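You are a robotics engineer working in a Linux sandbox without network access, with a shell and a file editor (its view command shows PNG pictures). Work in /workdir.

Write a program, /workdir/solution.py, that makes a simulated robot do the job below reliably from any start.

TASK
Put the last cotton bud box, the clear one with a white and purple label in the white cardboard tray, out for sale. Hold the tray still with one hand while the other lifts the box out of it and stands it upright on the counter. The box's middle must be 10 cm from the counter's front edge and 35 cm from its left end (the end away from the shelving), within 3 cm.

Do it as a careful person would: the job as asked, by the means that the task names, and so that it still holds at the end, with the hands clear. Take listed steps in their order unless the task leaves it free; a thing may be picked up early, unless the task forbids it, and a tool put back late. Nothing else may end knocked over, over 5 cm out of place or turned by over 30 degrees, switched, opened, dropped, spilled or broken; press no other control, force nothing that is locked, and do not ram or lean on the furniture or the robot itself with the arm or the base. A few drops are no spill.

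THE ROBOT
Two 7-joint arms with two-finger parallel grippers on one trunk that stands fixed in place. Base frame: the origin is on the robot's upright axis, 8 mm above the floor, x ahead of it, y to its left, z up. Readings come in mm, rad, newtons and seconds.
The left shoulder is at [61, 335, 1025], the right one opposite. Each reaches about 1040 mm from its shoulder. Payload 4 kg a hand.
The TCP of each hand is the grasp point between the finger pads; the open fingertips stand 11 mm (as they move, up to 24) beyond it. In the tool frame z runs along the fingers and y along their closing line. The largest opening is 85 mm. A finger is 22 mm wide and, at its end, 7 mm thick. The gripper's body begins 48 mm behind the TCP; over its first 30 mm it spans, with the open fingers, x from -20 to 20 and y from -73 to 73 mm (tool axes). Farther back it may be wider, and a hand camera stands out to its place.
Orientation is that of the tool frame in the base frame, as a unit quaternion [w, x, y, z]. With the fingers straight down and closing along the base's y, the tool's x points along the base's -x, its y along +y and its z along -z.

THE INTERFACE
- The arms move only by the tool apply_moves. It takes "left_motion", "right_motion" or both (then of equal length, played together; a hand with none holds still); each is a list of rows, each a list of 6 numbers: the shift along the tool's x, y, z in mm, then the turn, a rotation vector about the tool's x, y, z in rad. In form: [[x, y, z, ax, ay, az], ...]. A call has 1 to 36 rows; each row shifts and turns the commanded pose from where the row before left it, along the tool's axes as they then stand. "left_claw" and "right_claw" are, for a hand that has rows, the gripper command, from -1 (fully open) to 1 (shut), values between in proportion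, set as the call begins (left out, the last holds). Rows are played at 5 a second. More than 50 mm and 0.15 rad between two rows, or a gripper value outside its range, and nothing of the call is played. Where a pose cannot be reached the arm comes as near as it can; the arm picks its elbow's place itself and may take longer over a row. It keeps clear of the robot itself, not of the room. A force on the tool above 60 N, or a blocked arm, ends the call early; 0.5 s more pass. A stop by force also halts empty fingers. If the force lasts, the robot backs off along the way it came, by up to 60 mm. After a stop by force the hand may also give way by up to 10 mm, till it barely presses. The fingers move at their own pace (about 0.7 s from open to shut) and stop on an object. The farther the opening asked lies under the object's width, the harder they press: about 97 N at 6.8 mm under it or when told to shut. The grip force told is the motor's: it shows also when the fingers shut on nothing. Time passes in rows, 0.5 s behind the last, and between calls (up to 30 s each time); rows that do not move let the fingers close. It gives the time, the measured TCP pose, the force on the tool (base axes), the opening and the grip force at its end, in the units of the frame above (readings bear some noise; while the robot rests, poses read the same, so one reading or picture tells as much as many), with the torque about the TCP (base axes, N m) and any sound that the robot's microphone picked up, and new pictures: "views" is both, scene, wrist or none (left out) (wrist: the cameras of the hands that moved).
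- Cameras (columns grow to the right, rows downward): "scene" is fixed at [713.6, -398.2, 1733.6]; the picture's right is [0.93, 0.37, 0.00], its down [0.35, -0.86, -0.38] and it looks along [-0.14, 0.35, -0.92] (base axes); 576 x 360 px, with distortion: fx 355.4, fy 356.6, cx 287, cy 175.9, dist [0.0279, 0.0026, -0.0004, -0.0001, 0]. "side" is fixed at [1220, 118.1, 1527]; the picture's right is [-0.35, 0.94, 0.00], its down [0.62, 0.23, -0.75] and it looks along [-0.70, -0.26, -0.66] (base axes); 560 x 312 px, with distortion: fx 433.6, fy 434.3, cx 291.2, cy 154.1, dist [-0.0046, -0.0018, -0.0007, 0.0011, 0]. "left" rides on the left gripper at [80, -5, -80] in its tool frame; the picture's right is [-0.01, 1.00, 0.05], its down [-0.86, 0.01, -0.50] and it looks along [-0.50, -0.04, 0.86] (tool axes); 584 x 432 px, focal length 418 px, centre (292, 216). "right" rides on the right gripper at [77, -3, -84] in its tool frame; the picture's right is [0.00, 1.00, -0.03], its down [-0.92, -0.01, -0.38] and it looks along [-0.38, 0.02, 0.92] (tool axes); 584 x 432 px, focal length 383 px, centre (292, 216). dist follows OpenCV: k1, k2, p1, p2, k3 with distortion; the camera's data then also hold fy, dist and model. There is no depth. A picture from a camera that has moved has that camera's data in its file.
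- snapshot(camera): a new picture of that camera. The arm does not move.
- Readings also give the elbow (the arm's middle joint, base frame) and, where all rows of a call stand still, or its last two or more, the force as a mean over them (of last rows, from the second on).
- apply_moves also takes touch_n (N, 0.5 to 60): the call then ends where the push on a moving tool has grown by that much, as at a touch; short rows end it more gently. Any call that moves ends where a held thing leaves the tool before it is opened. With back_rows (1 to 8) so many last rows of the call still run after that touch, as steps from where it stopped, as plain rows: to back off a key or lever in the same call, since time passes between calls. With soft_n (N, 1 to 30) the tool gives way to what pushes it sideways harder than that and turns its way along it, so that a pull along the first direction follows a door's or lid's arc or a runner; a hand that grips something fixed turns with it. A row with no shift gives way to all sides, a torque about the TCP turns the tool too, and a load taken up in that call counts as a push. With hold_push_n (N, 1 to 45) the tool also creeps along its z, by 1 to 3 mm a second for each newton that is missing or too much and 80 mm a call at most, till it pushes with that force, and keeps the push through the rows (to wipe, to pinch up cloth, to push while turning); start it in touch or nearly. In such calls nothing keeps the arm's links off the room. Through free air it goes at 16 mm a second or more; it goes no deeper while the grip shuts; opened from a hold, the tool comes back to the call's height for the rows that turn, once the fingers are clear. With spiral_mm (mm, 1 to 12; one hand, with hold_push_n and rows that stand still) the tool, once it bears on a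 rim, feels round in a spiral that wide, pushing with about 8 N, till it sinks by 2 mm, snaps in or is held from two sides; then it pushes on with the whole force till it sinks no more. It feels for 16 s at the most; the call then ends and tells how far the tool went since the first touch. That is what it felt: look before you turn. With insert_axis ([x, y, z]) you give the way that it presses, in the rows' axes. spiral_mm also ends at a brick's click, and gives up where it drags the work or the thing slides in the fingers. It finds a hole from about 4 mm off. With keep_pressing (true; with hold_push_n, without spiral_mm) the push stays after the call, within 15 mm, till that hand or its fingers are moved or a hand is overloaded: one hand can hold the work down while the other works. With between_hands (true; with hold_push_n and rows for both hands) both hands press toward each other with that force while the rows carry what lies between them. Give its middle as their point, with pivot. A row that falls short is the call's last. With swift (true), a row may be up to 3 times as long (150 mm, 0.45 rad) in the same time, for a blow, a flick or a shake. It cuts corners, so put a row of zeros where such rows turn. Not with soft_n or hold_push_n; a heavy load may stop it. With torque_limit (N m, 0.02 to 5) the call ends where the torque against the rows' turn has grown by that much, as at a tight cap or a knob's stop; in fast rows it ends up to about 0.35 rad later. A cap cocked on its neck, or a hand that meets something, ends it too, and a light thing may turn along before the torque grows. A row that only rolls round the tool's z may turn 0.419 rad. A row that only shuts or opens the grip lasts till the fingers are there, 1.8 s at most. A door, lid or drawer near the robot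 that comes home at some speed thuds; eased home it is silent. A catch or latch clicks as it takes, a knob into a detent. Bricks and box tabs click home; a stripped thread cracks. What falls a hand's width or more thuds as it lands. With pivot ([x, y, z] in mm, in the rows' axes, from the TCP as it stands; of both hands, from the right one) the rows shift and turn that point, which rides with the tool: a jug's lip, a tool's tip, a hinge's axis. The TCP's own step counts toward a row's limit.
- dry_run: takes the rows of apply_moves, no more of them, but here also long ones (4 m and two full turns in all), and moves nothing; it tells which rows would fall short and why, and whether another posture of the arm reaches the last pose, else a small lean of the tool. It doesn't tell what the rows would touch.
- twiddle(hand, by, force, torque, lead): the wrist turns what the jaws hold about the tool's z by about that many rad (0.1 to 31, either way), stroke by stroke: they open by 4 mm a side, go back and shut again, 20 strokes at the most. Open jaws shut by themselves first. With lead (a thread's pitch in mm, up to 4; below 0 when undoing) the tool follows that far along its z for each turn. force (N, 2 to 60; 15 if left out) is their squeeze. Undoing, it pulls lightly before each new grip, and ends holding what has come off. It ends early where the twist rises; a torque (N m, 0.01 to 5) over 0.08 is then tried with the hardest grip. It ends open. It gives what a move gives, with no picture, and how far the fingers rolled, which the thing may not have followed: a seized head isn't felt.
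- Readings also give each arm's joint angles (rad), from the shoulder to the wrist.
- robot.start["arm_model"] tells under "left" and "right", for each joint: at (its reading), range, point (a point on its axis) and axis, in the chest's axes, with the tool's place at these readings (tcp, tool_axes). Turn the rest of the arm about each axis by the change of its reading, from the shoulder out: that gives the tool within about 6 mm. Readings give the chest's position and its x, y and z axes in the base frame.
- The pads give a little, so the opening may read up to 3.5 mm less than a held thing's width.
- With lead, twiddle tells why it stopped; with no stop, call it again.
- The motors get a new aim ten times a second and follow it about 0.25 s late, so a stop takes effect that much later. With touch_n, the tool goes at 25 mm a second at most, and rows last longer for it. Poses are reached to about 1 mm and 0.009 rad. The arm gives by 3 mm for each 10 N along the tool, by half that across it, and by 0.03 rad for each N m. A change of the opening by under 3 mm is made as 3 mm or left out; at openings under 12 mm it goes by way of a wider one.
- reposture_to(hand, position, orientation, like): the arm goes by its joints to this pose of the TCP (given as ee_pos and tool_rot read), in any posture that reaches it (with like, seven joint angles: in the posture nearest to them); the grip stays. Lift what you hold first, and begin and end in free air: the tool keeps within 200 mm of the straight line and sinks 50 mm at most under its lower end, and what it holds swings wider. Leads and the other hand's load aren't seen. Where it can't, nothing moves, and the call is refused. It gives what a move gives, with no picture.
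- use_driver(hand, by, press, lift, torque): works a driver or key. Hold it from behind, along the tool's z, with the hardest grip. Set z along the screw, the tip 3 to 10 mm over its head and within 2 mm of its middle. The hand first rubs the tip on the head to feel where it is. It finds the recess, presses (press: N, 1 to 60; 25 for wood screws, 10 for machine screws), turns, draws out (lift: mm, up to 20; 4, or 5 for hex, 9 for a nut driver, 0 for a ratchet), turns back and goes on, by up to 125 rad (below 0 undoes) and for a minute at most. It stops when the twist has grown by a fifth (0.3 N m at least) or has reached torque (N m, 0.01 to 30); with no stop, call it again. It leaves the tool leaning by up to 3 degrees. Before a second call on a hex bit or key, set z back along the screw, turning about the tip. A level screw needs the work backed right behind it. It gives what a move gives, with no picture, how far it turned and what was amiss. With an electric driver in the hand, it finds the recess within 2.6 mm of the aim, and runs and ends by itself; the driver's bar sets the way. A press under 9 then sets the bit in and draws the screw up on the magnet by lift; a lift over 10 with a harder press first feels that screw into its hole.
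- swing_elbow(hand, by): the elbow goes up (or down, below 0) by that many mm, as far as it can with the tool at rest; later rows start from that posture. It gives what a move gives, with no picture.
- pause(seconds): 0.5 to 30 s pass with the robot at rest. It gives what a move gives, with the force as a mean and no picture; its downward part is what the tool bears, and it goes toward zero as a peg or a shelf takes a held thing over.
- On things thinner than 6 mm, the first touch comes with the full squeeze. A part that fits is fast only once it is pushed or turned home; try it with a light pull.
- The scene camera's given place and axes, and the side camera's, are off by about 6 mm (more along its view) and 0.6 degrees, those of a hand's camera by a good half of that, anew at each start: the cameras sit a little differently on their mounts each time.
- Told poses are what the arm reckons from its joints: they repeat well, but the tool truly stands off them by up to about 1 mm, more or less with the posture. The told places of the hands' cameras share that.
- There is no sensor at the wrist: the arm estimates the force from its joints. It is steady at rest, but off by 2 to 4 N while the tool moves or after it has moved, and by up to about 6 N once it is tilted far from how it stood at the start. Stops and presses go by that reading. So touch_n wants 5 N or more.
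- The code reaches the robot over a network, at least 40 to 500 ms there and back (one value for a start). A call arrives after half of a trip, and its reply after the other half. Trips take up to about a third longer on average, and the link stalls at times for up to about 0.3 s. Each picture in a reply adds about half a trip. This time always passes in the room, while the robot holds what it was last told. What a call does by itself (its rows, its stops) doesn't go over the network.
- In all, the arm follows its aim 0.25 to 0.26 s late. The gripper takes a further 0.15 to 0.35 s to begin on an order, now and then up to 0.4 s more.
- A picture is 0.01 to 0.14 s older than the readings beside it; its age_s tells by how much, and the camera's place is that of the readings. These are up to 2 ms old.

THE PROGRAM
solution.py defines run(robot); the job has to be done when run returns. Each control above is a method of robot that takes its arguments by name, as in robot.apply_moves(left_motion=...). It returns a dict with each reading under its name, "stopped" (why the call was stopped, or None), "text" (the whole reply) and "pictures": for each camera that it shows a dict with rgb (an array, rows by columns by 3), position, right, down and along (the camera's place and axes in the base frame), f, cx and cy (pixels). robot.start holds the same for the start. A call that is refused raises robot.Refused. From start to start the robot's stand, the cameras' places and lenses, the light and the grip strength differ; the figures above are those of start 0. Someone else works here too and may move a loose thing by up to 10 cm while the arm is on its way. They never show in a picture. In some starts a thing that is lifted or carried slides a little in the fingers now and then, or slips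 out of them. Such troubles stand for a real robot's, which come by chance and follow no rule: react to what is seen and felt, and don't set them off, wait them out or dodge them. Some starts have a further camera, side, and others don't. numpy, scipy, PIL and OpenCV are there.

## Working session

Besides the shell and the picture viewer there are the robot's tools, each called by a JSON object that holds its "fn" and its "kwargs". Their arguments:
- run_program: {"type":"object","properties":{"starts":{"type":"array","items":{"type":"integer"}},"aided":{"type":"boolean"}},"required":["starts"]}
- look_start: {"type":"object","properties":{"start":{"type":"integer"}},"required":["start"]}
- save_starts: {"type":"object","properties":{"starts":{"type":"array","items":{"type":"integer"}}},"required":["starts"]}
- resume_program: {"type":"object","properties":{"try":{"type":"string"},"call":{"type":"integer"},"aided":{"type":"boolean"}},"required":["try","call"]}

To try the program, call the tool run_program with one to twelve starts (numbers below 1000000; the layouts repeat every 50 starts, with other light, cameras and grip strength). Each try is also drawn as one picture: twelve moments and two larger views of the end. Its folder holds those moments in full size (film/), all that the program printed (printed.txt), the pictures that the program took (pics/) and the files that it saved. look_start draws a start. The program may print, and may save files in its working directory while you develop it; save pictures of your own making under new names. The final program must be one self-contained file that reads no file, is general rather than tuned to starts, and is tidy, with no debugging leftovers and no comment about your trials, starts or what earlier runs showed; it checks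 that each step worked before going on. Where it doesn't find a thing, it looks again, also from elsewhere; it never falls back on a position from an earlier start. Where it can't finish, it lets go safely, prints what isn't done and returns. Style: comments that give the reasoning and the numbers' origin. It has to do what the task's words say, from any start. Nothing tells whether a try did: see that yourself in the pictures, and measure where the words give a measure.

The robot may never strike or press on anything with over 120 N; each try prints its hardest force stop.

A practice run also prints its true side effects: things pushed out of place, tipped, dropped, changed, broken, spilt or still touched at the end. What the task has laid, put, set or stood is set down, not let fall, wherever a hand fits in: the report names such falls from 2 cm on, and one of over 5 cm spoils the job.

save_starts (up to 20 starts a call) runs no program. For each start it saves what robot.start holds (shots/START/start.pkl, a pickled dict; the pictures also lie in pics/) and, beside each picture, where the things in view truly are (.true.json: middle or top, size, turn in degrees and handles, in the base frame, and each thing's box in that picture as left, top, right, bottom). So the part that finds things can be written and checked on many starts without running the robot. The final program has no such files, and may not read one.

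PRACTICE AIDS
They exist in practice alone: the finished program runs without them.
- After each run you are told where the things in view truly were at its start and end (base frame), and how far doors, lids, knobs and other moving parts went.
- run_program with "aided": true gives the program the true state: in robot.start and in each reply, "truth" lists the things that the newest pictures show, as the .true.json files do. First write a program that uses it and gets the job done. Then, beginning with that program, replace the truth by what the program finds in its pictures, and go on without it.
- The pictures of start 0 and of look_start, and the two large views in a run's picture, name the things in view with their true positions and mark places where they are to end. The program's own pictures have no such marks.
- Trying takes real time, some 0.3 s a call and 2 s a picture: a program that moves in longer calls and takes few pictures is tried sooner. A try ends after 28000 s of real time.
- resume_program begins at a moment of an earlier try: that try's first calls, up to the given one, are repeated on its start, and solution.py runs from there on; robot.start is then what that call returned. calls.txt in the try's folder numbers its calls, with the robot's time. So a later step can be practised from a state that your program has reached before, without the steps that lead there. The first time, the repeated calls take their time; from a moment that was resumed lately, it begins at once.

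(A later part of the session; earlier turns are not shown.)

```bash
cd /workdir && cat dev/p_plan.py dev/p_motion.py
```

```text
# ------------------------------------------------------------------------------ planning

STRADDLE = 28.0    # opening that passes the tray's wall with 12 mm to spare on each side
OVER_RIM = 11.0    # the box is carried no higher than needed, so a slip is a short fall
OVER_TOP = 15.0    # its foot over the bare counter
HOVER = 50.0       # a hand that much above its grasp is clear of the box
FORK_DEPTH = 26.0  # how far below the lid the fingertips go to turn the box

# Costs only rank the choices. Their unit is about a millimetre of lost clearance.
Grasp = namedtuple("Grasp", "cost pose skew")
# One hand takes the box by `grasp`, the other the tray by `hold`. With a swivel, the box is
# only turned by that angle, to be lifted under the next plan.
Plan = namedtuple("Plan", "cost hand grasp hold swivel", defaults=(None, None, None, 0.0))
NO_PLAN = Plan(np.inf)


def cheapest(options, default=None):
    return min(options, key=lambda option: option[0], default=default)


def facing_out(arm, pose, within=115 * DEG):
    """The camera's side points away from the shoulder, so the wrist's roll has room both ways."""
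    return abs(wrap(heading_of(pose.rot[:, 0]) - arm.bearing(pose.pos))) < within


def levelled(pose, box, point, foot):
    """The pose that holds the box upright, its middle over a point and its foot at a height."""
    return carried(pose, box, standing(*point[:2], foot, box.heading, box.size))


def box_grasps(arm, box):
    """Reachable grasps across the box's narrow side, over its middle, the best first.

    The tray stands at the end of both arms' reach, so the hand tilts along the box. If that
    is not enough it is skewed against the box, which then has to be turned to it."""
    grasps = []
    for flip, skew, tilt in product((0, 180), (0, -3, 3, -7, 7, -12, 12, -18, 18, -25, 25),
                                    (15, 22, 30, 37, 45, 52)):
        # The links close in 23 mm behind the TCP; they must stay above the lid.
        depth = 23 * np.cos(tilt * DEG) - LINK_HALF * np.sin(tilt * DEG)
        pose = Pose(box.at(UP) - depth * box.rot[:, 2],
                    box.rot @ aim((flip + skew) * DEG, tilt * DEG))
        lifted = levelled(pose, box, box.pos, box.foot + 40)
        if pose.rot[2, 2] < -0.4 and facing_out(arm, pose) and arm.reaches(pose, lifted):
            grasps.append(Grasp(3 * abs(skew) + 0.5 * abs(tilt - 22), pose, skew * DEG))
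    return sorted(grasps, key=lambda grasp: grasp.cost)


def box_forks(arm, box, swivel):
    """Places astride the box's top from which the fingers can swivel it where it stands.

    They need not lie flat on it for that, so the hand may lean the way the arm points,
    whatever the box's heading."""
    forks = []
    for way, tilt, off in product((-1, 1), (8, 13, 18, 23), (0, 28)):
        along = way * box.rot[:, 0]
        z = aim(arm.bearing(box.pos) - swivel / 2, tilt * DEG)[:, 2]
        y = np.cross(z, along) / norm(np.cross(z, along))
        # The fingers' part below the lid has its middle, 10 mm past the TCP, in the box's plane.
        pose = Pose(box.at(UP) + off * along - FORK_DEPTH / 2 * UP - 10 * z,
                    np.column_stack([np.cross(y, z), y, z]))
        if all(facing_out(arm, end, 145 * DEG) and arm.reaches(end, shifted(end, HOVER * UP))
               for end in (pose, swivelled(pose, box.pos, swivel))):
            forks.append(Grasp(0.5 * tilt + 0.1 * off, pose, 0.0))
    return forks


def edge_grasp(box, way, tilt):
    """Across a block at the upper edge of one end, with the fingers slanting toward its middle."""
    end = way * box.rot[:, 0]
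    # 15 mm in from both faces keeps the edge 21 mm behind the TCP, short of the links.
    return Pose(box.at((way, 0, 1)) - 15 * (end + UP), aim(heading_of(-end), tilt))


def fallen_grasps(arm, box, tray):
    """Reachable edge grasps with room for the fingers: at either end of a flat box, at the
    lid's side of one that stands on its end."""
    grasps = []
    for way, tilt in product((-1, 1), (25, 35, 45, 54, 62)) if box.flat else [(1, 45)]:
        pose = edge_grasp(box, way, tilt * DEG)
        room = min(wall.gap(hand_balls(pose, FULL_OPENING)) for wall in walls_of(tray))
        # The balls stand 4 mm proud of the fingertips.
        if room > -4 and facing_out(arm, pose) and arm.reaches(pose, shifted(pose, 90 * UP)):
            grasps.append(Grasp(0.5 * abs(tilt - 45) + 3 * max(0, 8 - room), pose, 0.0))
    return grasps


def end_stand(arm, grasp, box, tray, clutter):
    """A clear place to stand a flat box on its end, as a block whose x points to the lid; or None.

    The same hand has to reach it there twice, from two sides a quarter turn apart."""
    counter, stands = clutter.counter, []
    for depth, left, heading in product((100, 75), range(-150, -900, -50), range(0, 360, 15)):
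        stand = standing(*counter.at(depth, left), heading * DEG, box.size[[1, 2, 0]])
        poses = [upended(grasp, box, stand), rolled(edge_grasp(stand, 1, 45 * DEG))]
        room = min(tray.distance(stand.at(-0.7 * UP)), *clutter.distance(stand.pos[None]))
        if room > 85 and all(facing_out(arm, rolled(pose), 80 * DEG)
                             and arm.reaches(pose, shifted(pose, HOVER * UP)) for pose in poses):
            # Easiest for the arm is the middle of its range, about 600 mm.
            stands.append((sum((arm.stretch(pose) - 600) ** 2 for pose in poses) / 100
                           + abs(left + FROM_LEFT_END) + 100 - depth, stand))
    return cheapest(stands, (0, None))[1]


def upended(grasp, box, stand):
    """The hand's pose when the flat box has got to its stand, with the gripped end up."""
    end = np.sign((grasp.pos - box.pos) @ box.rot[:, 0]) * UP
    lid = stand.rot[:, 0]
    return carried(grasp, box, Pose(stand.pos, np.column_stack([end, lid, np.cross(end, lid)])))


def tray_holds(arm, tray, box):
    """Reachable pinches on a wall of the tray that keep clear of the box, as (cost, pose)."""
    holds = []
    for wall, way, tilt, extra in product(walls_of(tray), (-1, 1), np.array([25, 35, 45, 55]) * DEG,
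                                          (0, 25, 50)):
        axis = wall.size.argmax()
        along = way * wall.rot[:, axis]
        # The pads' lowest corner goes 20 mm down the wall, and the hand far enough along it
        # for its links to pass 6 mm over the wall behind.
        rise = tip_reach(0) * np.cos(tilt) + PAD_HALF * np.sin(tilt) - 20
        ahead = (6 - rise + LINK_HALF / np.sin(tilt)) * np.tan(tilt) + CARD + extra
        pose = Pose(wall.at(UP) + rise * UP + (ahead - wall.size[axis] / 2) * along,
                    aim(heading_of(along), tilt))
        if facing_out(arm, pose) and arm.reaches(pose, shifted(pose, HOVER * UP)):
            room = min(box.gap(hand_balls(shifted(pose, z * UP), STRADDLE)) for z in (0, 20, 40))
            if room > 3:
                cost = 2 * max(0, 12 - room) + 0.05 * extra + 5 * abs(tilt - 45 * DEG)
                holds.append((cost, pose))
    return holds


def detour(arm, start, end, price, free_heading=False):
    """The cheapest way between two poses, as (cost, poses), or None.

    It is found by dynamic programming over stations along the straight line. At each the
    hand may stand off the line, in 20 mm steps, and be turned about the vertical, in 10
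    degree steps. `price(pose, is_last)` is infinite where the hand may not be."""
    aside = np.cross(end.pos - start.pos, UP)
    aside = aside / norm(aside) if norm(aside) > 1 else level(0)
    parts = [0, 0, *np.linspace(0, 1, 2 + int(norm(end.pos - start.pos) / 45))[1:], 1]
    ways, steps = {(0, 0): (0.0, [])}, range(-2, 3)
    for station, part in enumerate(parts, 1):
        last = station == len(parts)
        middle = between(start, end, part)
        arrivals = {}
        for ((off, twist), (cost, poses)), i, j in product(ways.items(), steps, steps):
            node, total = (off + i, twist + j), cost + 0.15 * i * i + 0.1 * j * j
            allowed = abs(node[0]) <= 7 and abs(node[1]) <= 12
            if last:
                allowed = node[0] == 0 and (free_heading or node[1] == 0)
            if allowed and total < arrivals.get(node, (np.inf,))[0]:
                arrivals[node] = total, poses
        ways = {}
        for (off, twist), (cost, poses) in arrivals.items():
            pose = Pose(middle.pos + 20 * off * aside, turn(10 * DEG * twist * UP) @ middle.rot)
            if arm.reaches(pose, spare=6) and facing_out(arm, pose):
                cost += price(pose, last) + 0.05 * abs(off)
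                if np.isfinite(cost):
                    ways[off, twist] = cost, poses + [pose]
    return cheapest(ways.values())


def crowding(room, least, enough):
    """A cost that rises as the room falls from `enough`, and is infinite below `least`."""
    return np.inf if room < least else max(0, enough - room) ** 2 / 100


def descent_room(arm, pose, other_arm, heights):
    """The gap that an open hand has to the other arm at these heights over a pose."""
    return min(gap(arm.balls(shifted(pose, z * UP), FULL_OPENING), other_arm) for z in heights)


def gap_from_above(box, block):
    balls = block_balls(box)
    balls[:, 2] = block.pos[2]
    return block.gap(balls)


def near_tray(box, tray):
    return gap_from_above(box, tray) < 12


def carry_route(arm, grasp, box, goal, tray, clutter, other_arm):
    """The way of the hand from a grasp on the box to over the goal, as (cost, poses), or None."""
    high, low, walls = tray.top + OVER_RIM, goal[2] + OVER_TOP, walls_of(tray)
    course = level(heading_of(goal - box.pos))

    def lowered(pose):
        return shifted(pose, (low - high) * UP)

    def price(pose, last):
        over_tray = near_tray(carried(box, grasp, pose), tray)
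        if last:
            pose = shifted(pose, (goal[2] - high - 4) * UP)
        elif not over_tray:
            pose = lowered(pose)
        held = carried(box, grasp, pose)
        load = block_balls(held)
        # A box that slips topples most easily when it moves broadside or lands along the rim.
        askew = (held.rot[:, 1] @ course) ** 2 + sum(
            (held.rot[:, 0] @ wall.rot[:, wall.size.argmax()]) ** 2
            for wall in walls if over_tray and gap_from_above(held, wall) < 0)
        room = gap(np.vstack([arm.balls(pose, box.size[1]), load]), other_arm)
        # The box stays over the counter all the way, and off the other things on it.
        return (crowding(room, 6, 40) + (np.inf if last and over_tray else 4 * askew)
                + crowding(clutter.counter.place_of(load[:, :3])[0].min(), -np.inf, 35)
                + 6 * crowding(clutter.distance(load[:, :3]).min(), -np.inf, 28))

    found = detour(arm, levelled(grasp, box, box.pos, high), levelled(grasp, box, goal, high),
                   price, free_heading=True)
    if not found or found[0] > 200:  # that much means tight at nearly every station
        return None
    poses = [levelled(grasp, box, box.pos, high), *found[1]]
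    over = [i for i, pose in enumerate(poses) if near_tray(carried(box, grasp, pose), tray)]
    clear = over[-1] + 2 if over else 0
    return found[0], poses[:clear] + [lowered(pose) for pose in poses[min(clear, len(poses) - 1):]]


class Planner(namedtuple("Planner", "arms tray goal clutter failed")):
    """Shares the work out between the hands. `failed` lists the holds that came to nothing."""

    def holding_arm(self, hand, hold):
        return self.arms[hand].balls(hold, STRADDLE, self.arms[hand].elbow(hold, 80 * DEG))

    def pairings(self, hand, grasps, box):
        """A hand's grasps with the other's holds that leave them room, the best first."""
        plans = []
        for cost, hold in tray_holds(self.arms[OTHER[hand]], self.tray, box):
            cost += sum(40 for old in self.failed if close(old, hold, 15, 0.15))
            holding = self.holding_arm(OTHER[hand], hold)
            for grasp in grasps:
                room = descent_room(self.arms[hand], grasp.pose, holding, (-15, 0, HOVER))
                plans.append(Plan(grasp.cost + cost + 2 * crowding(room, 4, 35), hand, grasp, hold))
        return sorted(plans, key=lambda plan: plan.cost)

    def lifting(self, hand, box):
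        """The best plan by which this hand takes the box to the goal.

        The holding hand should be able to stay until the box stands. Failing that it holds
        while the box comes out; a box that is out already may be moved without it."""
        grasps, best = box_grasps(self.arms[hand], box)[:12], NO_PLAN
        if grasps and not near_tray(box, self.tray):
            best = Plan(grasps[0].cost + 100, hand, grasps[0])
        for plan in self.pairings(hand, grasps, box)[:24]:
            if plan.cost + 5 >= best.cost:
                break
            route = carry_route(self.arms[hand], plan.grasp.pose, box, self.goal, self.tray,
                                self.clutter, self.holding_arm(OTHER[hand], plan.hold))
            best = cheapest([best, plan._replace(cost=plan.cost + (route[0] if route else 300))])
        return best

    def turning(self, box, swivel):
        """The right hand, which is nearer, swivels the box so that the left can take it."""
        corners = list(product((-1, 1), (-1, 1), [-0.7]))
        sweep = np.vstack([swivelled(box, box.pos, angle).at(corners)
                           for angle in np.linspace(0, swivel, 8)])
        forks = box_forks(self.arms["right"], box, swivel)
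        if not forks or self.tray.distance(sweep).max() > -CARD:
            return NO_PLAN
        first = cheapest([Plan(80, "right", cheapest(forks)), *self.pairings("right", forks, box)])
        then = self.lifting("left", swivelled(box, box.pos, swivel))
        return first._replace(cost=45 + 10 * abs(swivel) + first.cost + then.cost, swivel=swivel)

    def raising(self, hand, box):
        """The best plan by which this hand picks up a box that lies flat or stands on its end."""
        arm = self.arms[hand]
        grasps = [grasp for grasp in fallen_grasps(arm, box, self.tray)
                  if box.on_end or end_stand(arm, grasp.pose, box, self.tray, self.clutter)]
        if gap_from_above(box, self.tray) < -20:
            return cheapest([NO_PLAN, *self.pairings(hand, grasps, box)])
        return cheapest([NO_PLAN, *(Plan(grasp.cost, hand, grasp) for grasp in grasps)])

    def plan(self, box, may_turn):
        if box.flat or box.on_end:
            return cheapest(self.raising(hand, box) for hand in HANDS)
        best = cheapest(self.lifting(hand, box) for hand in HANDS)
        if may_turn and best.cost > 70:  # a plan with a turn hardly ever costs less
            turns = [self.turning(box, angle * DEG) for angle in (-60, 20, 30, 40, 55, 75)]
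            best = cheapest([best, *turns])
        return best

# -------------------------------------------------------------------------------- motion

class Body:
    """The robot's controls in terms of poses, with its latest readings."""

    def __init__(self, robot):
        self.robot = robot
        self.now = robot.start
        self.arms = {hand: Arm(hand, robot.start) for hand in HANDS}

    def pose(self, hand):
        w, x, y, z = self.now[hand + "_tool_rot"]
        return Pose(np.array(self.now[hand + "_ee_pos"], float),
                    Rotation.from_quat([x, y, z, w]).as_matrix())

    def opening(self, hand):
        return self.now[hand + "_grip_width"]

    def squeeze(self, hand):
        return self.now[hand + "_gripper_force"]

    def balls(self, hand):
        return self.arms[hand].balls(self.pose(hand), self.opening(hand),
                                     np.array(self.now[hand + "_elbow"]))

    def is_at(self, hand, pose):
        """Poses are reached to 1 mm and 0.01 rad; five times that means it fell short."""
        return close(self.pose(hand), pose, 5, 0.05)

    def move(self, routes, step=35.0, **options):
        """Lead hands through their lists of poses, by `step` mm a row at most (5 rows a second).

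        Tells whether they all arrived without a stop."""
        legs = {}
        for hand, route in routes.items():
            stops = [self.pose(hand), *route]
            # A row may turn 0.15 rad to 50 mm of shift; slow rows turn slowly too.
            rows = [max(norm(b.pos - a.pos) / step,
                        norm(turn_between(a.rot, b.rot)) / min(0.13, step / 150), 1e-6)
                    for a, b in zip(stops, stops[1:])]
            legs[hand] = stops, np.concatenate([[0], np.cumsum(rows)])
        count = int(np.ceil(max(marks[-1] for _, marks in legs.values())))
        motions = {}
        for hand, (stops, marks) in legs.items():
            places = np.interp(np.linspace(0, marks[-1], count + 1), marks, np.arange(len(stops)))
            poses = [between(stops[int(p)], stops[int(np.ceil(p))], p % 1) for p in places]
            motions[hand + "_motion"] = [
                [*((b.pos - a.pos) @ a.rot).tolist(), *turn_between(a.rot, b.rot).tolist()]
                for a, b in zip(poses, poses[1:])]
        for first in range(0, count, 36):
            part = {name: rows[first:first + 36] for name, rows in motions.items()}
            self.now = self.robot.apply_moves(**part, **options)
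            if self.now["stopped"]:
                return False
        return all(self.is_at(hand, route[-1]) for hand, route in routes.items())

    def set_jaws(self, hand, opening):
        claw = float(np.clip(1 - 2 * opening / FULL_OPENING, -1, 1))
        self.now = self.robot.apply_moves(**{hand + "_motion": [[0.0] * 6] * 2,
                                             hand + "_claw": claw})

    def open_jaws(self, hand, opening=FULL_OPENING):
        """Let go, and make sure of it: a hand that left with shut jaws would drag things along."""
        # The pads give by up to 3.5 mm, so they are off only after more than that.
        loose = min(self.opening(hand) + 4, opening - 4)
        for _ in range(3):
            self.set_jaws(hand, opening)
            if self.opening(hand) > loose:
                return
        raise Trouble(f"the {hand} hand does not open")

    def travel(self, hand, target, things=()):
        """Take an empty hand to a pose, round the other arm and the given blocks if need be."""
        arm, start, other = self.arms[hand], self.pose(hand), self.balls(OTHER[hand])

        def room(pose):
            balls = arm.balls(pose, self.opening(hand))
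            return min([gap(balls, other)] + [thing.gap(balls) for thing in things])

        least = min(12, room(start) - 2, room(target) - 2)
        route = [target]
        if any(room(between(start, target, part)) < least for part in np.linspace(0, 1, 15)):
            found = detour(arm, start, target, lambda pose, _: crowding(room(pose), least, 40))
            if not found:
                return False
            route = found[1]
        return self.move({hand: route})

    def half_roll(self, hand):
        """Poses that roll the hand half a turn about its fingers, the way its joint has room."""
        way = -SIDE[hand] * np.copysign(1, self.now[hand + "_joint angles"][6])
        return [rolled(self.pose(hand), way * part * np.pi / 3) for part in (1, 2, 3)]

    def reposture(self, hand, pose):
        """Go to a pose with the elbow up and out and the wrist's joints in mid range."""
        x, y, z, w = Rotation.from_matrix(pose.rot).as_quat().tolist()
        try:
            self.now = self.robot.reposture_to(hand=hand, position=pose.pos.tolist(),
                                               orientation=[w, x, y, z],
                                               like=[-0.2, 0.6, -0.5, 1.5, 0.0, 0.7, 0.2])
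        except self.robot.Refused:
            return False
        return self.is_at(hand, pose)

    def lower_elbow(self, hand):
        """Lay the arm flat, so that the other can pass over it."""
        by = self.arms[hand].elbow(self.pose(hand), 80 * DEG)[2] - self.now[hand + "_elbow"][2]
        if by < -25:
            # A refusal does no harm: ways are planned round the elbow as it is read.
            with suppress(self.robot.Refused):
                self.now = self.robot.swing_elbow(hand=hand, by=float(by))
```

```bash
cd /workdir && sed -n 1,330p dev/p_job.py
```

```text
# ------------------------------------------------------------------------------- the job

# The force reading strays by up to 4 N in motion. A touch that is awaited is set just above
# that, and one that only guards against a mishap a little higher.
TOUCH, BUMP = 6.5, 8.0


def alike(a, b, within):
    """Two sightings of a thing agree: its ends are in the same places."""
    twist = abs(wrap(a.heading - b.heading, np.pi))
    return norm(a.pos - b.pos) + twist * a.size[0] / 2 < within


class Job:
    def __init__(self, robot):
        self.robot = robot
        self.body = Body(robot)
        self.offsets = {hand: np.zeros(3) for hand in HANDS}
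        self.fixed_cameras = [name for name in robot.start["pictures"] if name not in HANDS]
        self.sights = {}  # each hand camera's place and line of sight, in the tool's axes
        for hand in HANDS:
            picture, pose = robot.start["pictures"][hand], self.body.pose(hand)
            # Things are centred a little above the picture's middle, away from the fingers.
            ray = np.array(picture["along"]) - 0.1 * np.array(picture["down"])
            self.sights[hand] = (picture["position"] - pose.pos) @ pose.rot, ray @ pose.rot
        self.counter = self.clutter = self.tray = self.box = self.box_size = None
        self.holder = None   # the hand that has the tray's wall between its fingers
        self.gripped = None  # the lifting hand's view and the box's place when it was gripped

    @property
    def goal(self):
        return self.counter.at(FROM_FRONT, -FROM_LEFT_END)

    @property
    def things(self):
        return [thing for thing in (self.tray, self.box) if thing is not None]

    # Looking.

    def shoot(self, camera):
        picture = self.robot.snapshot(camera=camera)["pictures"][camera]
        pose = self.body.pose(camera) if camera in HANDS else None
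        return camera, picture, pose, np.vstack([self.body.balls(hand) for hand in HANDS])

    def develop(self, shot):
        camera, picture, pose, hiding = shot
        return View(picture, hiding, pose.rot @ self.offsets[camera] if pose else 0.0)

    def look(self, *cameras):
        return [self.develop(self.shoot(camera)) for camera in cameras]

    def look_pose(self, hand, target, distance, swerve=0.0, tilt=28):
        """A pose that aims a hand's camera at a point, as steeply as the reach allows."""
        arm, (eye, ray) = self.body.arms[hand], self.sights[hand]
        for extra, tilt in product((0, 50, 100, 150, 200), range(tilt, 68, 4)):
            rot = aim(arm.bearing(target) + swerve, tilt * DEG)
            pose = Pose(target - rot @ (eye + (distance + extra) * ray), rot)
            if arm.stretch(pose) < WRIST_REACH:
                break
        return pose

    def rest_pose(self, hand):
        """In front of the shoulder, short of the counter and well above it."""
        return Pose(np.array([540, 330 * SIDE[hand], self.counter.height + 240]), aim(0, 28 * DEG))

    def go_to_rest(self, hand):
        return self.body.travel(hand, self.rest_pose(hand), self.things)

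    def unfold(self, hand):
        """Turn the camera to the far side, where it overlooks what a tilted hand reaches for."""
        rest = self.rest_pose(hand)
        if not self.body.reposture(hand, rest):
            halfway = Pose(rest.pos, aim(-SIDE[hand] * 90 * DEG, 0))
            if not self.body.move({hand: [halfway, rest]}) and not self.body.reposture(hand, rest):
                raise Trouble(f"the {hand} arm does not get to its working posture")

    def survey_front_edge(self):
        """The counter's front edge and rough height, by all cameras, before the hands go near."""
        views = [View(picture) for picture in self.robot.start["pictures"].values()]
        for _ in range(4):
            # Any counter that can be worked at standing is within this range of heights.
            self.counter = find_front_edge(views, np.arange(650, 960, 5.0))
            if self.counter:
                return
            # Tip the hands up by a quarter of their cameras' field, to see farther ahead.
            poses = {hand: self.body.pose(hand) for hand in HANDS}
            self.body.move({hand: [Pose(pose.pos, turn([0, -0.25, 0]) @ pose.rot)]
                            for hand, pose in poses.items()})
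            views = self.look(*self.fixed_cameras, *HANDS)
        raise Trouble("the counter's front edge was not found")

    def survey_left_end(self):
        """A picture of the left end from above. The search along the edge goes in steps of a
        third of the picture's width, outward from the middle of the left hand's range."""
        for left in (430, 580, 280, 730, 130, 500):
            self.body.travel("left", self.look_pose("left", self.counter.at(90, left), 340))
            shot = self.shoot("left")
            # The height is still rough, so the edge is fitted anew as this view shows it.
            view = self.develop(shot)
            edge = find_front_edge([view], [self.counter.height])
            if (edge and abs(edge.heading - self.counter.heading) < 5 * DEG
                    and find_left_end(view, edge)):
                return shot
        raise Trouble("the counter's left end was not found")

    def survey_tray(self):
        """The right hand's picture of the tray from above. It looks where the fixed cameras
        show it; failing that twice, it searches along the front edge."""
        for left in (None, None, -150, -350, 50, -550):
            place = (spot_tray(self.look(*self.fixed_cameras), self.counter) if left is None
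                     else self.counter.at(130, left))
            if place is None:
                continue
            guess = standing(*place[:2], self.counter.height, 0, TRAY_SIZE)
            self.body.travel("right", self.look_pose("right", guess.pos, 310))
            shot = self.shoot("right")
            tray, score = find([self.develop(shot)], tray_cues, guess, 130, 12)
            _note("first tray", tray.pos, 100 * score)
            if score > 0.4:
                self.tray = tray
                return shot
        raise Trouble("the tray was not found")

    def look_from_both_sides(self, target):
        """Both hands' pictures of a place, from far enough apart to give its height."""
        poses = {hand: self.look_pose(hand, target, 290, -SIDE[hand] * swerve, 48)
                 for hand, swerve in (("left", 0.3), ("right", 0.6))}
        for hand in sorted(HANDS, key=lambda hand: norm(self.body.pose(hand).pos - target)):
            self.body.travel(hand, poses[hand], self.things)
        return [self.shoot(hand) for hand in HANDS]

    def views_from_both_sides(self, target):
        return [self.develop(shot) for shot in self.look_from_both_sides(target)]

    def survey_things(self, earlier):
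        """Place the tray and the box by three views, of which the first is from above."""
        for _ in range(4):
            shots = [self.survey_tray(), *self.look_from_both_sides(self.tray.pos)]
            for hand in HANDS:
                own = [shot[1] for shot in (earlier, *shots) if shot[0] == hand]
                self.offsets[hand] = camera_offset([self.robot.start["pictures"][hand], *own],
                                                   self.body.pose(hand), self.body.opening(hand))
            views = [self.develop(shot) for shot in shots]
            tray = triangulate(views, tray_cues, self.tray, 36)
            box = tray and triangulate(views, lid_cues,
                                       standing(*tray.pos[:2], tray.foot + CARD, 0, BOX_SIZE), 130)
            _note("things", tray and tray.pos, box and box.pos)
            if box:
                self.tray, self.box = tray, box
                return views
        raise Trouble("the tray and the box did not show alike in all pictures")

    def feel_height(self):
        """The counter's height, by a touch of the left fingertips where the box is to stand."""
        body, seen = self.body, self.counter.height
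        rot = aim(body.arms["left"].bearing(self.goal), 35 * DEG)
        below = tip_reach(FULL_OPENING) * abs(rot[2, 2]) + PAD_HALF * abs(rot[2, 0])
        touching = Pose(self.goal + below * UP, rot)
        if not body.travel("left", shifted(touching, 100 * UP), self.things):
            return seen
        body.move({"left": [shifted(touching, 22 * UP)]}, 20)
        body.move({"left": [shifted(touching, -14 * UP)]}, 2, touch_n=TOUCH)
        felt = body.pose("left").pos[2] - below
        touched = body.now["stopped"]
        body.move({"left": [shifted(touching, 130 * UP)]})
        _note("felt", felt, seen)
        # The cameras are good to about 5 mm; a stop much farther off was not the counter.
        return felt if touched and abs(felt - seen) < 12 else seen

    def find_corner(self, views, height):
        """The first view shows the left end; all of them show the front edge."""
        edge = find_front_edge(views, [height])
        counter = edge and (find_left_end(views[0], edge)
                            or find_left_end(self.develop(self.survey_left_end()), edge))
        if not counter:
            raise Trouble("the counter's corner was not found")
        self.counter = counter

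    def survey(self):
        """Measure the counter's corner, the tray and the box."""
        self.survey_front_edge()
        for hand in HANDS:
            self.unfold(hand)
        end_shot = self.survey_left_end()
        views = self.survey_things(end_shot)
        above, views = views[0], [self.develop(end_shot), *views]
        self.find_corner(views, self.tray.foot)
        self.find_corner(views, self.feel_height())
        # The cameras' error in height is the same for the rim and the lid, so it drops out of
        # the box's height. The tray's varies by a mm or so, which is less than they can tell.
        ground, height = self.counter.height, self.box.top - self.tray.foot - CARD
        self.tray = measure(above, tray_cues, self.tray, ground, TRAY_SIZE[2])
        self.box = measure(above, lid_cues, self.box, ground + CARD, height)
        _note("corner", self.counter.origin, "tray", self.tray.pos, self.tray.size, "box", self.box.pos, self.box.size)
        self.box_size = self.box.size
        self.clutter = Clutter(self.counter)
        self.clutter.update(views + self.look("scene"), self.things)

    def resting(self, box, order=UPRIGHT):
        """The box on what is under it: the tray's floor or the counter."""
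        inside = self.tray.distance(np.append(box.pos[:2], self.tray.pos[2])) < 0
        return standing(*box.pos[:2], self.counter.height + CARD * inside, box.heading,
                        self.box_size[order])

    def accept(self, views, box, score):
        """Take a sighting as the box's place if it is sure enough, and tell whether it was."""
        _note("sight box", box.pos, box.size[2], box.heading / DEG, box.lean / DEG, len(views), 100 * score)
        # A single view has to be surer when it shows the box where it was not expected.
        found = score > (0.28 if len(views) > 1 or alike(box, self.box, 8) else 0.4)
        if found:
            self.box = box
        return found

    def sight_lid(self, views, reach):
        """Update the box's place if the views show it upright or leaning on the tray's rim."""
        box, _ = find(views, lid_cues, self.resting(self.box), reach)
        box, score = follow(views, lid_cues, self.resting(box), 1.5)
        if self.gripped:
            leaning, its_score = find_leaning(views, box.size, self.tray)
            # The rim's height and the box's length allow no lean under 17 degrees.
            if leaning.lean > 17 * DEG and its_score > score + 0.04:
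                box, score = leaning, its_score
        return self.accept(views, box, score)

    def sight_fallen(self, views, reach, orders=(FLAT, ON_END)):
        """Update the box's place if the views show it lying flat or standing on its end."""
        return any(self.accept(views, *find_fallen(views, self.resting(self.box, order), reach))
                   for order in orders)

    def sight_tray(self, views, reach):
        tray, score = find(views, tray_cues, self.tray, reach)
        _note("sight tray", tray.pos, tray.heading / DEG, 100 * score)
        if score > 0.2:
            self.tray = tray
        return score > 0.2

    def unmoved(self):
        """Look again with both hands: are the tray and the box still where they were?"""
        before, views = self.things, self.look(*HANDS)
        sight_box = self.sight_fallen if self.box.flat else self.sight_lid
        return (self.sight_tray(views, 130) and sight_box(views, 130)
                and all(alike(a, b, 10) for a, b in zip(before, self.things)))

    def inspect_box(self, hand):
        """Look for the box from far enough to see what is round its last known place."""
        return (self.body.travel(hand, self.look_pose(hand, self.box.pos, 290), self.things)
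                and self.sight_lid(self.look(hand), 130))

    def find_again(self):
        """With both hands free, find the tray and the box anew, looking from several places."""
        for left in (0, 120, -120):
            looked_at = self.tray.pos + left * self.counter.leftward
            views = self.views_from_both_sides(looked_at)
            if self.sight_tray(views, 200):
                break
        else:
            raise Trouble("the tray was lost from sight")
        for place in (self.box.pos, self.tray.pos, (self.tray.pos + self.goal) / 2, self.goal):
            if norm((place - looked_at)[:2]) > 60:
                looked_at, views = place, self.views_from_both_sides(place)
            self.box = self.box._replace(pos=place)
            if any(self.sight_lid(some, 170) or self.sight_fallen(some, 130)
                   for some in (views, views[:1], views[1:])):
                self.clutter.update(views + self.look("scene"), self.things)
                return
        raise Trouble("the box was lost from sight")

    # Holding the tray.

    def take_hold(self, plan):
        """Bring both hands over their places and pinch the tray's wall."""
        body, holder = self.body, OTHER[plan.hand]
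        if plan.hold is None:
            self.go_to_rest(holder)
            return body.travel(plan.hand, shifted(plan.grasp.pose, HOVER * UP), self.things)
        # The goal lies to the left, so a right hand with the box has to pass over the left arm.
        crossing = holder == "left"
        if crossing:
            body.lower_elbow(holder)
        body.set_jaws(holder, STRADDLE)
        if not body.travel(holder, shifted(plan.hold, (HOVER + 15) * UP), self.things):
            return False
        if crossing:
            body.lower_elbow(holder)
        if not body.travel(plan.hand, shifted(plan.grasp.pose, HOVER * UP), self.things):
            return False
        planned = self.tray
        if not self.unmoved():
            return False
        self.holder = holder
        hold = shifted(plan.hold, self.tray.pos - planned.pos)
        if not (body.move({holder: [hold]}, 5, touch_n=BUMP) and self.unmoved()):
            return False
        # Asked for 1.5 mm, empty jaws come to rest without force, and card stops them short.
        body.set_jaws(holder, 1.5)
        return 2 < body.opening(holder) < 8 and body.squeeze(holder) > 10

    def let_go_of_tray(self):
        if self.holder:
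            hand, self.holder = self.holder, None
            self.body.open_jaws(hand, STRADDLE)
            pose = self.body.pose(hand)
            # Up just off the wall and then back, since the other arm may be overhead.
            back = 30 * UP - 90 * level(heading_of(pose.rot[:, 2]))
            self.body.move({hand: [shifted(pose, 28 * UP), shifted(pose, back)]}, 14)

    def make_way_for(self, hand):
        """The other hand lets go of the tray and leaves."""
        self.let_go_of_tray()
        self.go_to_rest(OTHER[hand])

    def stand_back(self):
        """Let go of the tray and raise both hands clear of everything."""
        self.let_go_of_tray()
        body, clear = self.body, self.counter.height + 170
        for hand in sorted(HANDS, key=lambda hand: -body.arms[hand].wrist(body.pose(hand))[2]):
            pose = body.pose(hand)
            rise = clear - pose.pos[2]
            if rise > 0:
                inward = level(body.arms[hand].bearing(pose.pos))
                body.move({hand: [shifted(pose, rise * (UP - 0.3 * inward))]}, 25)
            if body.pose(hand).rot[2, 0] < -0.2:  # the camera is on the under side
                body.move({hand: body.half_roll(hand)})
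        # A hand that is hemmed in by the other goes after it.
        for hand in [hand for hand in HANDS if not self.go_to_rest(hand)]:
            self.go_to_rest(hand)
        for hand in HANDS:
            if body.opening(hand) < FULL_OPENING - 3:
                body.open_jaws(hand)
```

```bash
cd /workdir && sed -n 330,590p dev/p_job.py; cat dev/replay.py dev/ed.py dev/t_log.py dev/final.py
```

```text
                body.open_jaws(hand)

    # Moving the box.

    def has_box(self, hand):
        return self.body.squeeze(hand) > 8 and abs(self.body.opening(hand) - self.box.size[1]) < 6

    def release(self, hand):
        """Open the jaws and rise off the box."""
        self.body.open_jaws(hand)
        pose = self.body.pose(hand)
        top = self.counter.height + CARD + self.box.top - self.box.foot
        rise = max(top + HOVER - pose.pos[2], 0)
        inward = level(self.body.arms[hand].bearing(pose.pos))
        self.body.move({hand: [shifted(pose, rise / 2 * UP),
                               shifted(pose, rise * (UP - 0.1 * inward))]}, 17)

    def straddle(self, hand, pose):
        """Lower the open fingers round the box; any touch on the way ends it."""
        return self.body.move({hand: [shifted(pose, 35 * UP), pose]}, 5, touch_n=BUMP)

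    def swivel(self, hand, angle):
        start = self.body.pose(hand)
        arc = [swivelled(start, self.box.pos, part * angle / 3) for part in (1, 2, 3)]
        self.body.move({hand: arc}, 10)
        self.box = swivelled(self.box, self.box.pos, angle)

    def turn_box(self, hand, fork, angle):
        """Turn the box where it stands, between fingers that leave it 1 mm of play."""
        if self.straddle(hand, fork):
            self.body.set_jaws(hand, self.box.size[1] + FORK_DEPTH * abs(fork.rot[2, 1]) + 1)
            self.swivel(hand, angle)
        self.release(hand)

    def grip(self, hand, grasp):
        """Go down round the box and close on it. Tells whether the pads lie flat on its sides."""
        body = self.body
        if not self.straddle(hand, grasp.pose):
            self.release(hand)
            return False
        # The box is thin plastic: 4 mm under its width gives about half the full squeeze,
        # and only a gripper that proves weak is asked for all of it.
        body.set_jaws(hand, self.box.size[1] - 4)
        if body.squeeze(hand) < 22:
            body.set_jaws(hand, self.box.size[1] - 8)
        if abs(grasp.skew) > 5 * DEG and body.opening(hand) > self.box.size[1] + 2.5:
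            # The box is wedged askew: turn it where it stands, to be gripped squarely next.
            self.swivel(hand, grasp.skew + np.sign(grasp.skew) * 8 * DEG)
        elif self.has_box(hand):
            return True
        self.release(hand)
        return False

    def box_in_hand(self, hand):
        """See how the box now sits in the fingers."""
        box, score = follow_held(*self.gripped, *self.look(hand))
        _note("in hand", box.pos, box.lean / DEG, 100 * score)
        if score > 0.7:
            self.box = box

    def carry(self, hand, route, step, **options):
        """Move with the box. Tells whether the hand arrived and still has it."""
        start = self.body.pose(hand)
        arrived = self.body.move({hand: route}, step, **options)
        self.box = carried(self.box, start, self.body.pose(hand))
        return arrived and self.has_box(hand)

    def bring_over_goal(self, hand):
        """Lift the gripped box and carry it. Tells whether it hangs over the goal."""
        body = self.body
        for _ in range(5):
            if not self.has_box(hand):
                break
            over_tray = near_tray(self.box, self.tray)
            foot = self.tray.top + OVER_RIM if over_tray else self.counter.height + OVER_TOP
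            self.carry(hand, [levelled(body.pose(hand), self.box, self.box.pos, foot)], 10)
            if not self.has_box(hand):
                break
            route = carry_route(body.arms[hand], body.pose(hand), self.box, self.goal, self.tray,
                                self.clutter, body.balls(OTHER[hand]))
            _note("route", route and route[0])
            self.box_in_hand(hand)
            # A box that has slid is raised again, or it would catch on the rim. Once half
            # of the pads' 25 mm hold is gone, it is better set down and gripped anew.
            if self.box.foot < foot - 13:
                break
            if self.box.foot < foot - 4:
                continue
            if route and self.carry(hand, route[1], 20):
                return True
            if not route:
                # There is no way past the holding arm. The box is out, so that arm may leave.
                self.make_way_for(hand)
        return False

    def set_down(self, hand):
        """Lower the box slowly until what is under it bears it. Tells whether it landed so."""
        for _ in range(3):
            # The aim is 8 mm low: 2 mm for the arm's give and the rest for the heights' error.
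            drop = self.box.foot - self.counter.height + 8
            self.carry(hand, [shifted(self.body.pose(hand), -drop * UP)], 2, touch_n=TOUCH)
            if not self.has_box(hand):
                return False
            if self.box.foot < self.counter.height + CARD + 2:
                return True
            self.box_in_hand(hand)
            if self.box.foot < self.counter.height + CARD + 2:
                return True
        return False

    def move_box(self, hand, grasp):
        """From over the box: grip, lift out, carry and set down. Tells whether it was set down."""
        if not self.grip(hand, grasp):
            return False
        # Closing jaws have turned the box square to them.
        self.box = self.box._replace(rot=turn(grasp.skew * self.box.rot[:, 2]) @ self.box.rot)
        self.gripped = *self.look(hand), self.box
        if self.bring_over_goal(hand):
            self.box_in_hand(hand)
            if self.box.lean > 2.5 * DEG or norm((self.box.pos - self.goal)[:2]) > 5:
                upright = levelled(self.body.pose(hand), self.box, self.goal, self.goal[2] + 10)
                self.carry(hand, [upright], 10)
        landed = self.has_box(hand) and self.set_down(hand)
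        self.release(hand)
        self.box = self.resting(self.box)
        return landed

    def tumble(self, hand, grasp, end):
        """Grip the box and, half a roll of the wrist later, set it down with the hand at `end`.

        With the fingers slanting at 45 degrees, that roll swaps level and upright."""
        if not self.grip(hand, Grasp(0, grasp, 0.0)):
            return
        self.gripped = *self.look(hand), self.box
        # No corner swings farther below the TCP than the box is long.
        height = self.counter.height + self.box_size[0] + 10
        going = self.carry(hand, [shifted(grasp, (height - grasp.pos[2]) * UP)], 10)
        if self.holder:
            self.make_way_for(hand)
        if (going and self.carry(hand, [rolled(shifted(end, (height - end.pos[2]) * UP))], 20)
                and self.carry(hand, self.body.half_roll(hand), 20)):
            self.carry(hand, [shifted(end, 20 * UP)], 5, touch_n=TOUCH)
        if self.has_box(hand):
            self.set_down(hand)
        self.release(hand)

    def raise_box(self, hand, grasp):
        """Take a fallen box a step nearer to upright.

        The jaws cannot span its length, so from lying flat it has to go by way of its end."""
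        body, planned = self.body, self.box
        if not (self.sight_fallen(self.look(hand), 15) and alike(planned, self.box, 12)):
            return
        grasp = carried(grasp, planned, self.box)
        if self.box.flat:
            stand = end_stand(body.arms[hand], grasp, self.box, self.tray, self.clutter)
            if stand:
                self.tumble(hand, grasp, upended(grasp, self.box, stand))
            return
        # The camera swings under the hand as it rolls; 75 mm up, it clears the box.
        if body.move({hand: [shifted(grasp, 75 * UP)]}) and body.move({hand: body.half_roll(hand)}):
            length, _, height = self.box_size
            self.tumble(hand, rolled(grasp), shifted(grasp, (height - length) * UP))

    def next_grasp(self, hand):
        """The best grasp that is clear of the other arm, and like the hand's present pose."""
        arm, here, other = self.body.arms[hand], self.body.pose(hand), self.body.balls(OTHER[hand])

        def cost(grasp):
            room = descent_room(arm, grasp.pose, other, (0, HOVER))
            twist = norm(turn_between(here.rot, grasp.pose.rot))
            return grasp.cost + crowding(room, 4, 20) + 40 * twist

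        best = min(box_grasps(arm, self.box), key=cost, default=None)
        # The most skewed and tilted grasp costs 90; for much more, a new plan is better.
        return best if best and cost(best) < 110 else None

    def in_place(self):
        """The box is upright and within half the allowed 30 mm of the goal."""
        return self.box.lean < 3 * DEG and norm((self.box.pos - self.goal)[:2]) < 15

    def work(self, hand):
        """With the tray held, go on until the box stands in its place or a new plan is needed.

        A box that slipped is picked up and set down again, even if it fell near the goal."""
        landed = False
        for _ in range(6):
            if not (self.sight_lid(self.look(hand), 90) or self.inspect_box(hand)):
                return False
            if landed and self.in_place():
                return True
            grasp = self.next_grasp(hand)
            if not grasp or (not self.holder and near_tray(self.box, self.tray)):
                return False
            above = shifted(grasp.pose, HOVER * UP)
            if not close(self.body.pose(hand), above, 25, 0.3):
                if not (self.body.travel(hand, above, self.things)
                        and self.sight_lid(self.look(hand), 90)):
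                    return False
                grasp = self.next_grasp(hand) or grasp
            _note("grasp", hand, grasp.cost, grasp.skew / DEG, np.arccos(-grasp.pose.rot[2, 2]) / DEG)
            landed = self.move_box(hand, grasp)
        return False

    def do(self):
        self.survey()
        failed = []
        for attempt in range(14):
            box = self.box
            may_turn = attempt < 4 and near_tray(box, self.tray) and box.lean < 3 * DEG
            planner = Planner(self.body.arms, self.tray, self.goal, self.clutter, failed)
            plan = planner.plan(box, may_turn)
            if not plan.hand:
                raise Trouble("the hands cannot reach the box and the tray together")
            _note("plan", plan.hand, plan.cost, plan.grasp.skew / DEG, plan.swivel / DEG)
            placed = False
            if not self.take_hold(plan):
                failed += [plan.hold] if plan.hold else []
            elif box.flat or box.on_end:
                self.raise_box(plan.hand, carried(plan.grasp.pose, box, self.box))
            elif plan.swivel:
                fork = shifted(plan.grasp.pose, self.box.pos - box.pos)
                self.turn_box(plan.hand, fork, plan.swivel)
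            else:
                placed = self.work(plan.hand)
            self.stand_back()
            if not (placed and self.inspect_box("left")):
                self.find_again()
            if placed and self.in_place():
                depth, left = self.counter.place_of(self.box.pos)
                print(f"The box stands {depth:.0f} mm from the front edge "
                      f"and {-left:.0f} mm from the left end.")
                return
        raise Trouble("the box could not be brought to its place")

    def give_up(self):
        """Set down what is held, let go and get clear."""
        if self.box is None:
            return
        for hand in HANDS:
            if self.has_box(hand):
                self.set_down(hand)
                self.release(hand)
        self.stand_back()


def run(robot):
    job = Job(robot)
    try:
        job.do()
    except (Trouble, robot.Refused) as why:
        print(f"Not done: the box does not stand in its place, because {why}.")
        with suppress(Trouble, robot.Refused):
            job.give_up()
"""replay a recorded try through the current lib, up to a call; gives the Job"""
import sys;sys.path.insert(0,'dev')
from ev4 import *
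import pickle
class Stop(BaseException): pass
class Fake:
    class Refused(Exception): pass
    def __init__(s,d,upto):
        s.r=pickle.load(open(d+'/rec.pkl','rb'));s.n=0;s.upto=upto;s.start=s.dec(s.r[0][2])
    def dec(s,q): return {**q,'pictures':{c:{**p,'rgb':cv2.imdecode(p['rgb'],1)} for c,p in q['pictures'].items()}}
    def __getattr__(s,name):
        def call(**kw):
            s.n+=1
            if s.n>s.upto: raise Stop
            n,k,q=s.r[s.n];assert n==name,(s.n,n,name)
            if isinstance(q,str): raise s.Refused(q)
            return s.dec(q)
        return call
def replay(d,upto):
    f=Fake(d,upto);j=Job(f)
    try: j.do()
    except Stop: pass
    return j,f.r
def path(r,i,hand):
    k=i-1
    while isinstance(r[k][2],str) or 'left_ee_pos' not in r[k][2]: k-=1
    rb=R();rb.start=r[0][2];B=Body(rb);B.now=r[k][2];p=B.pose(hand);out=[p]
    for row in r[i][1][hand+'_motion']:
        p=Pose(p.pos+p.rot@row[:3],p.rot@turn(row[3:]));out.append(p)
    return out
def truth(r,i):
    T={}
    for n,k,q in r[:i+1]:
        if not isinstance(q,str):
            for t in q.get('truth') or []: T[t['name']]=t
    return T
def draw(j,r,i,hand):
    cl=j.clutter;im=cv2.resize(np.dstack([255-100*cl.taken]*2+[255-200*(cl.distances==0)]).astype(np.uint8),None,fx=6,fy=6,interpolation=0)
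    def poly(P,c):
        d,l=cl.counter.place_of(P);cv2.polylines(im,[np.stack([-l*1.2,d*1.2],-1).astype(np.int32)],True,c,1)
    Q=[(1,1,0),(1,-1,0),(-1,-1,0),(-1,1,0)];T=truth(r,i-1)
    for n,t in T.items():
        if t.get('size') and len(t['size'])==3 and 'centre' in t: poly(tblock({'yaw':0,**t}).at(Q),(0,150,0))
    P=path(r,i,hand);b=tblock(T['cotton bud box'])
    for p in P: poly(carried(b,P[0],p).at(Q),(0,0,255))
    return im
if __name__=='__main__':
    j,r=replay(sys.argv[1],17)
    cv2.imwrite('dev/sheet.png',draw(j,r,int(sys.argv[2]),sys.argv[3]))
def sub(f,a,b):
    f='dev/'+f;s=open(f).read();assert s.count(a)==1,(f,a,s.count(a));open(f,'w').write(s.replace(a,b))
def block(f,a,z,b):
    f='dev/'+f;s=open(f).read();assert s.count(a)==1,(f,a,s.count(a));i=s.index(a);j=s.index(z,i+len(a)) if z else len(s);open(f,'w').write(s[:i]+b+s[j:])


_run = run
class _Spy:
    def __init__(s, robot):
        s._r = robot; s.start = robot.start; s.Refused = robot.Refused; s.n = 0; s.rec = []
        s.f = open('log.txt', 'w'); s.last = {}
        s.keep('start', {}, robot.start)
    def keep(s, name, kw, r):
        import copy
        q = {k: v for k, v in r.items() if k != 'pictures'}
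        q['pictures'] = {c: {**p, 'rgb': cv2.imencode('.png', np.ascontiguousarray(p['rgb']))[1]} for c, p in (r.get('pictures') or {}).items()}
        s.rec.append((name, kw, q))
        a = ' '.join(f'{k}={len(v) if k.endswith("motion") else (round(v,2) if isinstance(v,float) else v)}' for k, v in kw.items())
        line = f"{s.n} t={r.get('time_s')} {name} {a}"
        for h in HANDS:
            if (h + '_motion' in kw or kw.get('hand') == h) and h + '_ee_pos' in r:
                line += f" | {h[0]} {r[h+'_ee_pos']} F{r[h+'_ft_force']} w{r[h+'_grip_width']} g{r[h+'_gripper_force']}"
        for l in r['text'].split('\n'):
            if l and not l.startswith(('left_', 'right_', 'chest', 'time_s', 'pictures','taken')) and 'joints allow' not in l: line += ' !! ' + l[:170]
        for t in r.get('truth') or []:
            if t['name'] in ('display tray', 'cotton bud box'):
                v = (t['centre'], t['yaw'], t['tilt'])
                if s.last.get(t['name']) != v: line += f" ## {t['name'][-4:]} {v}"
                s.last[t['name']] = v
        s.f.write(line + '\n'); s.f.flush()
    def __getattr__(s, name):
        def call(**kw):
            s.n += 1
            try: r = getattr(s._r, name)(**kw)
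            except s._r.Refused as e:
                s.f.write(f'{s.n} {name} REFUSED {e}\n'); s.rec.append((name, kw, str(e))); raise
            s.keep(name, kw, r); return r
        return call
def run(robot):
    import pickle
    spy = _Spy(robot)
    globals()['_note'] = lambda *a: (spy.f.write('   > ' + ' '.join(str(np.round(x, 1)) if isinstance(x, (float, np.ndarray)) else str(x) for x in a) + '\n'), spy.f.flush())
    try: _run(spy)
    finally: pickle.dump(spy.rec, open('rec.pkl', 'wb'))
import re,ast
s=open('/workdir/dev/lib.py').read()
s=s.replace('def _note(*a): pass\n\n\n','')
s=re.sub(r'^ *_note\(.*\n','',s,flags=re.M)
s=re.sub(r'\n+(# -{20,})',r'\n\n\n\1',s)
assert '_note' not in s
ast.parse(s);open('/workdir/solution.py','w').write(s)
```

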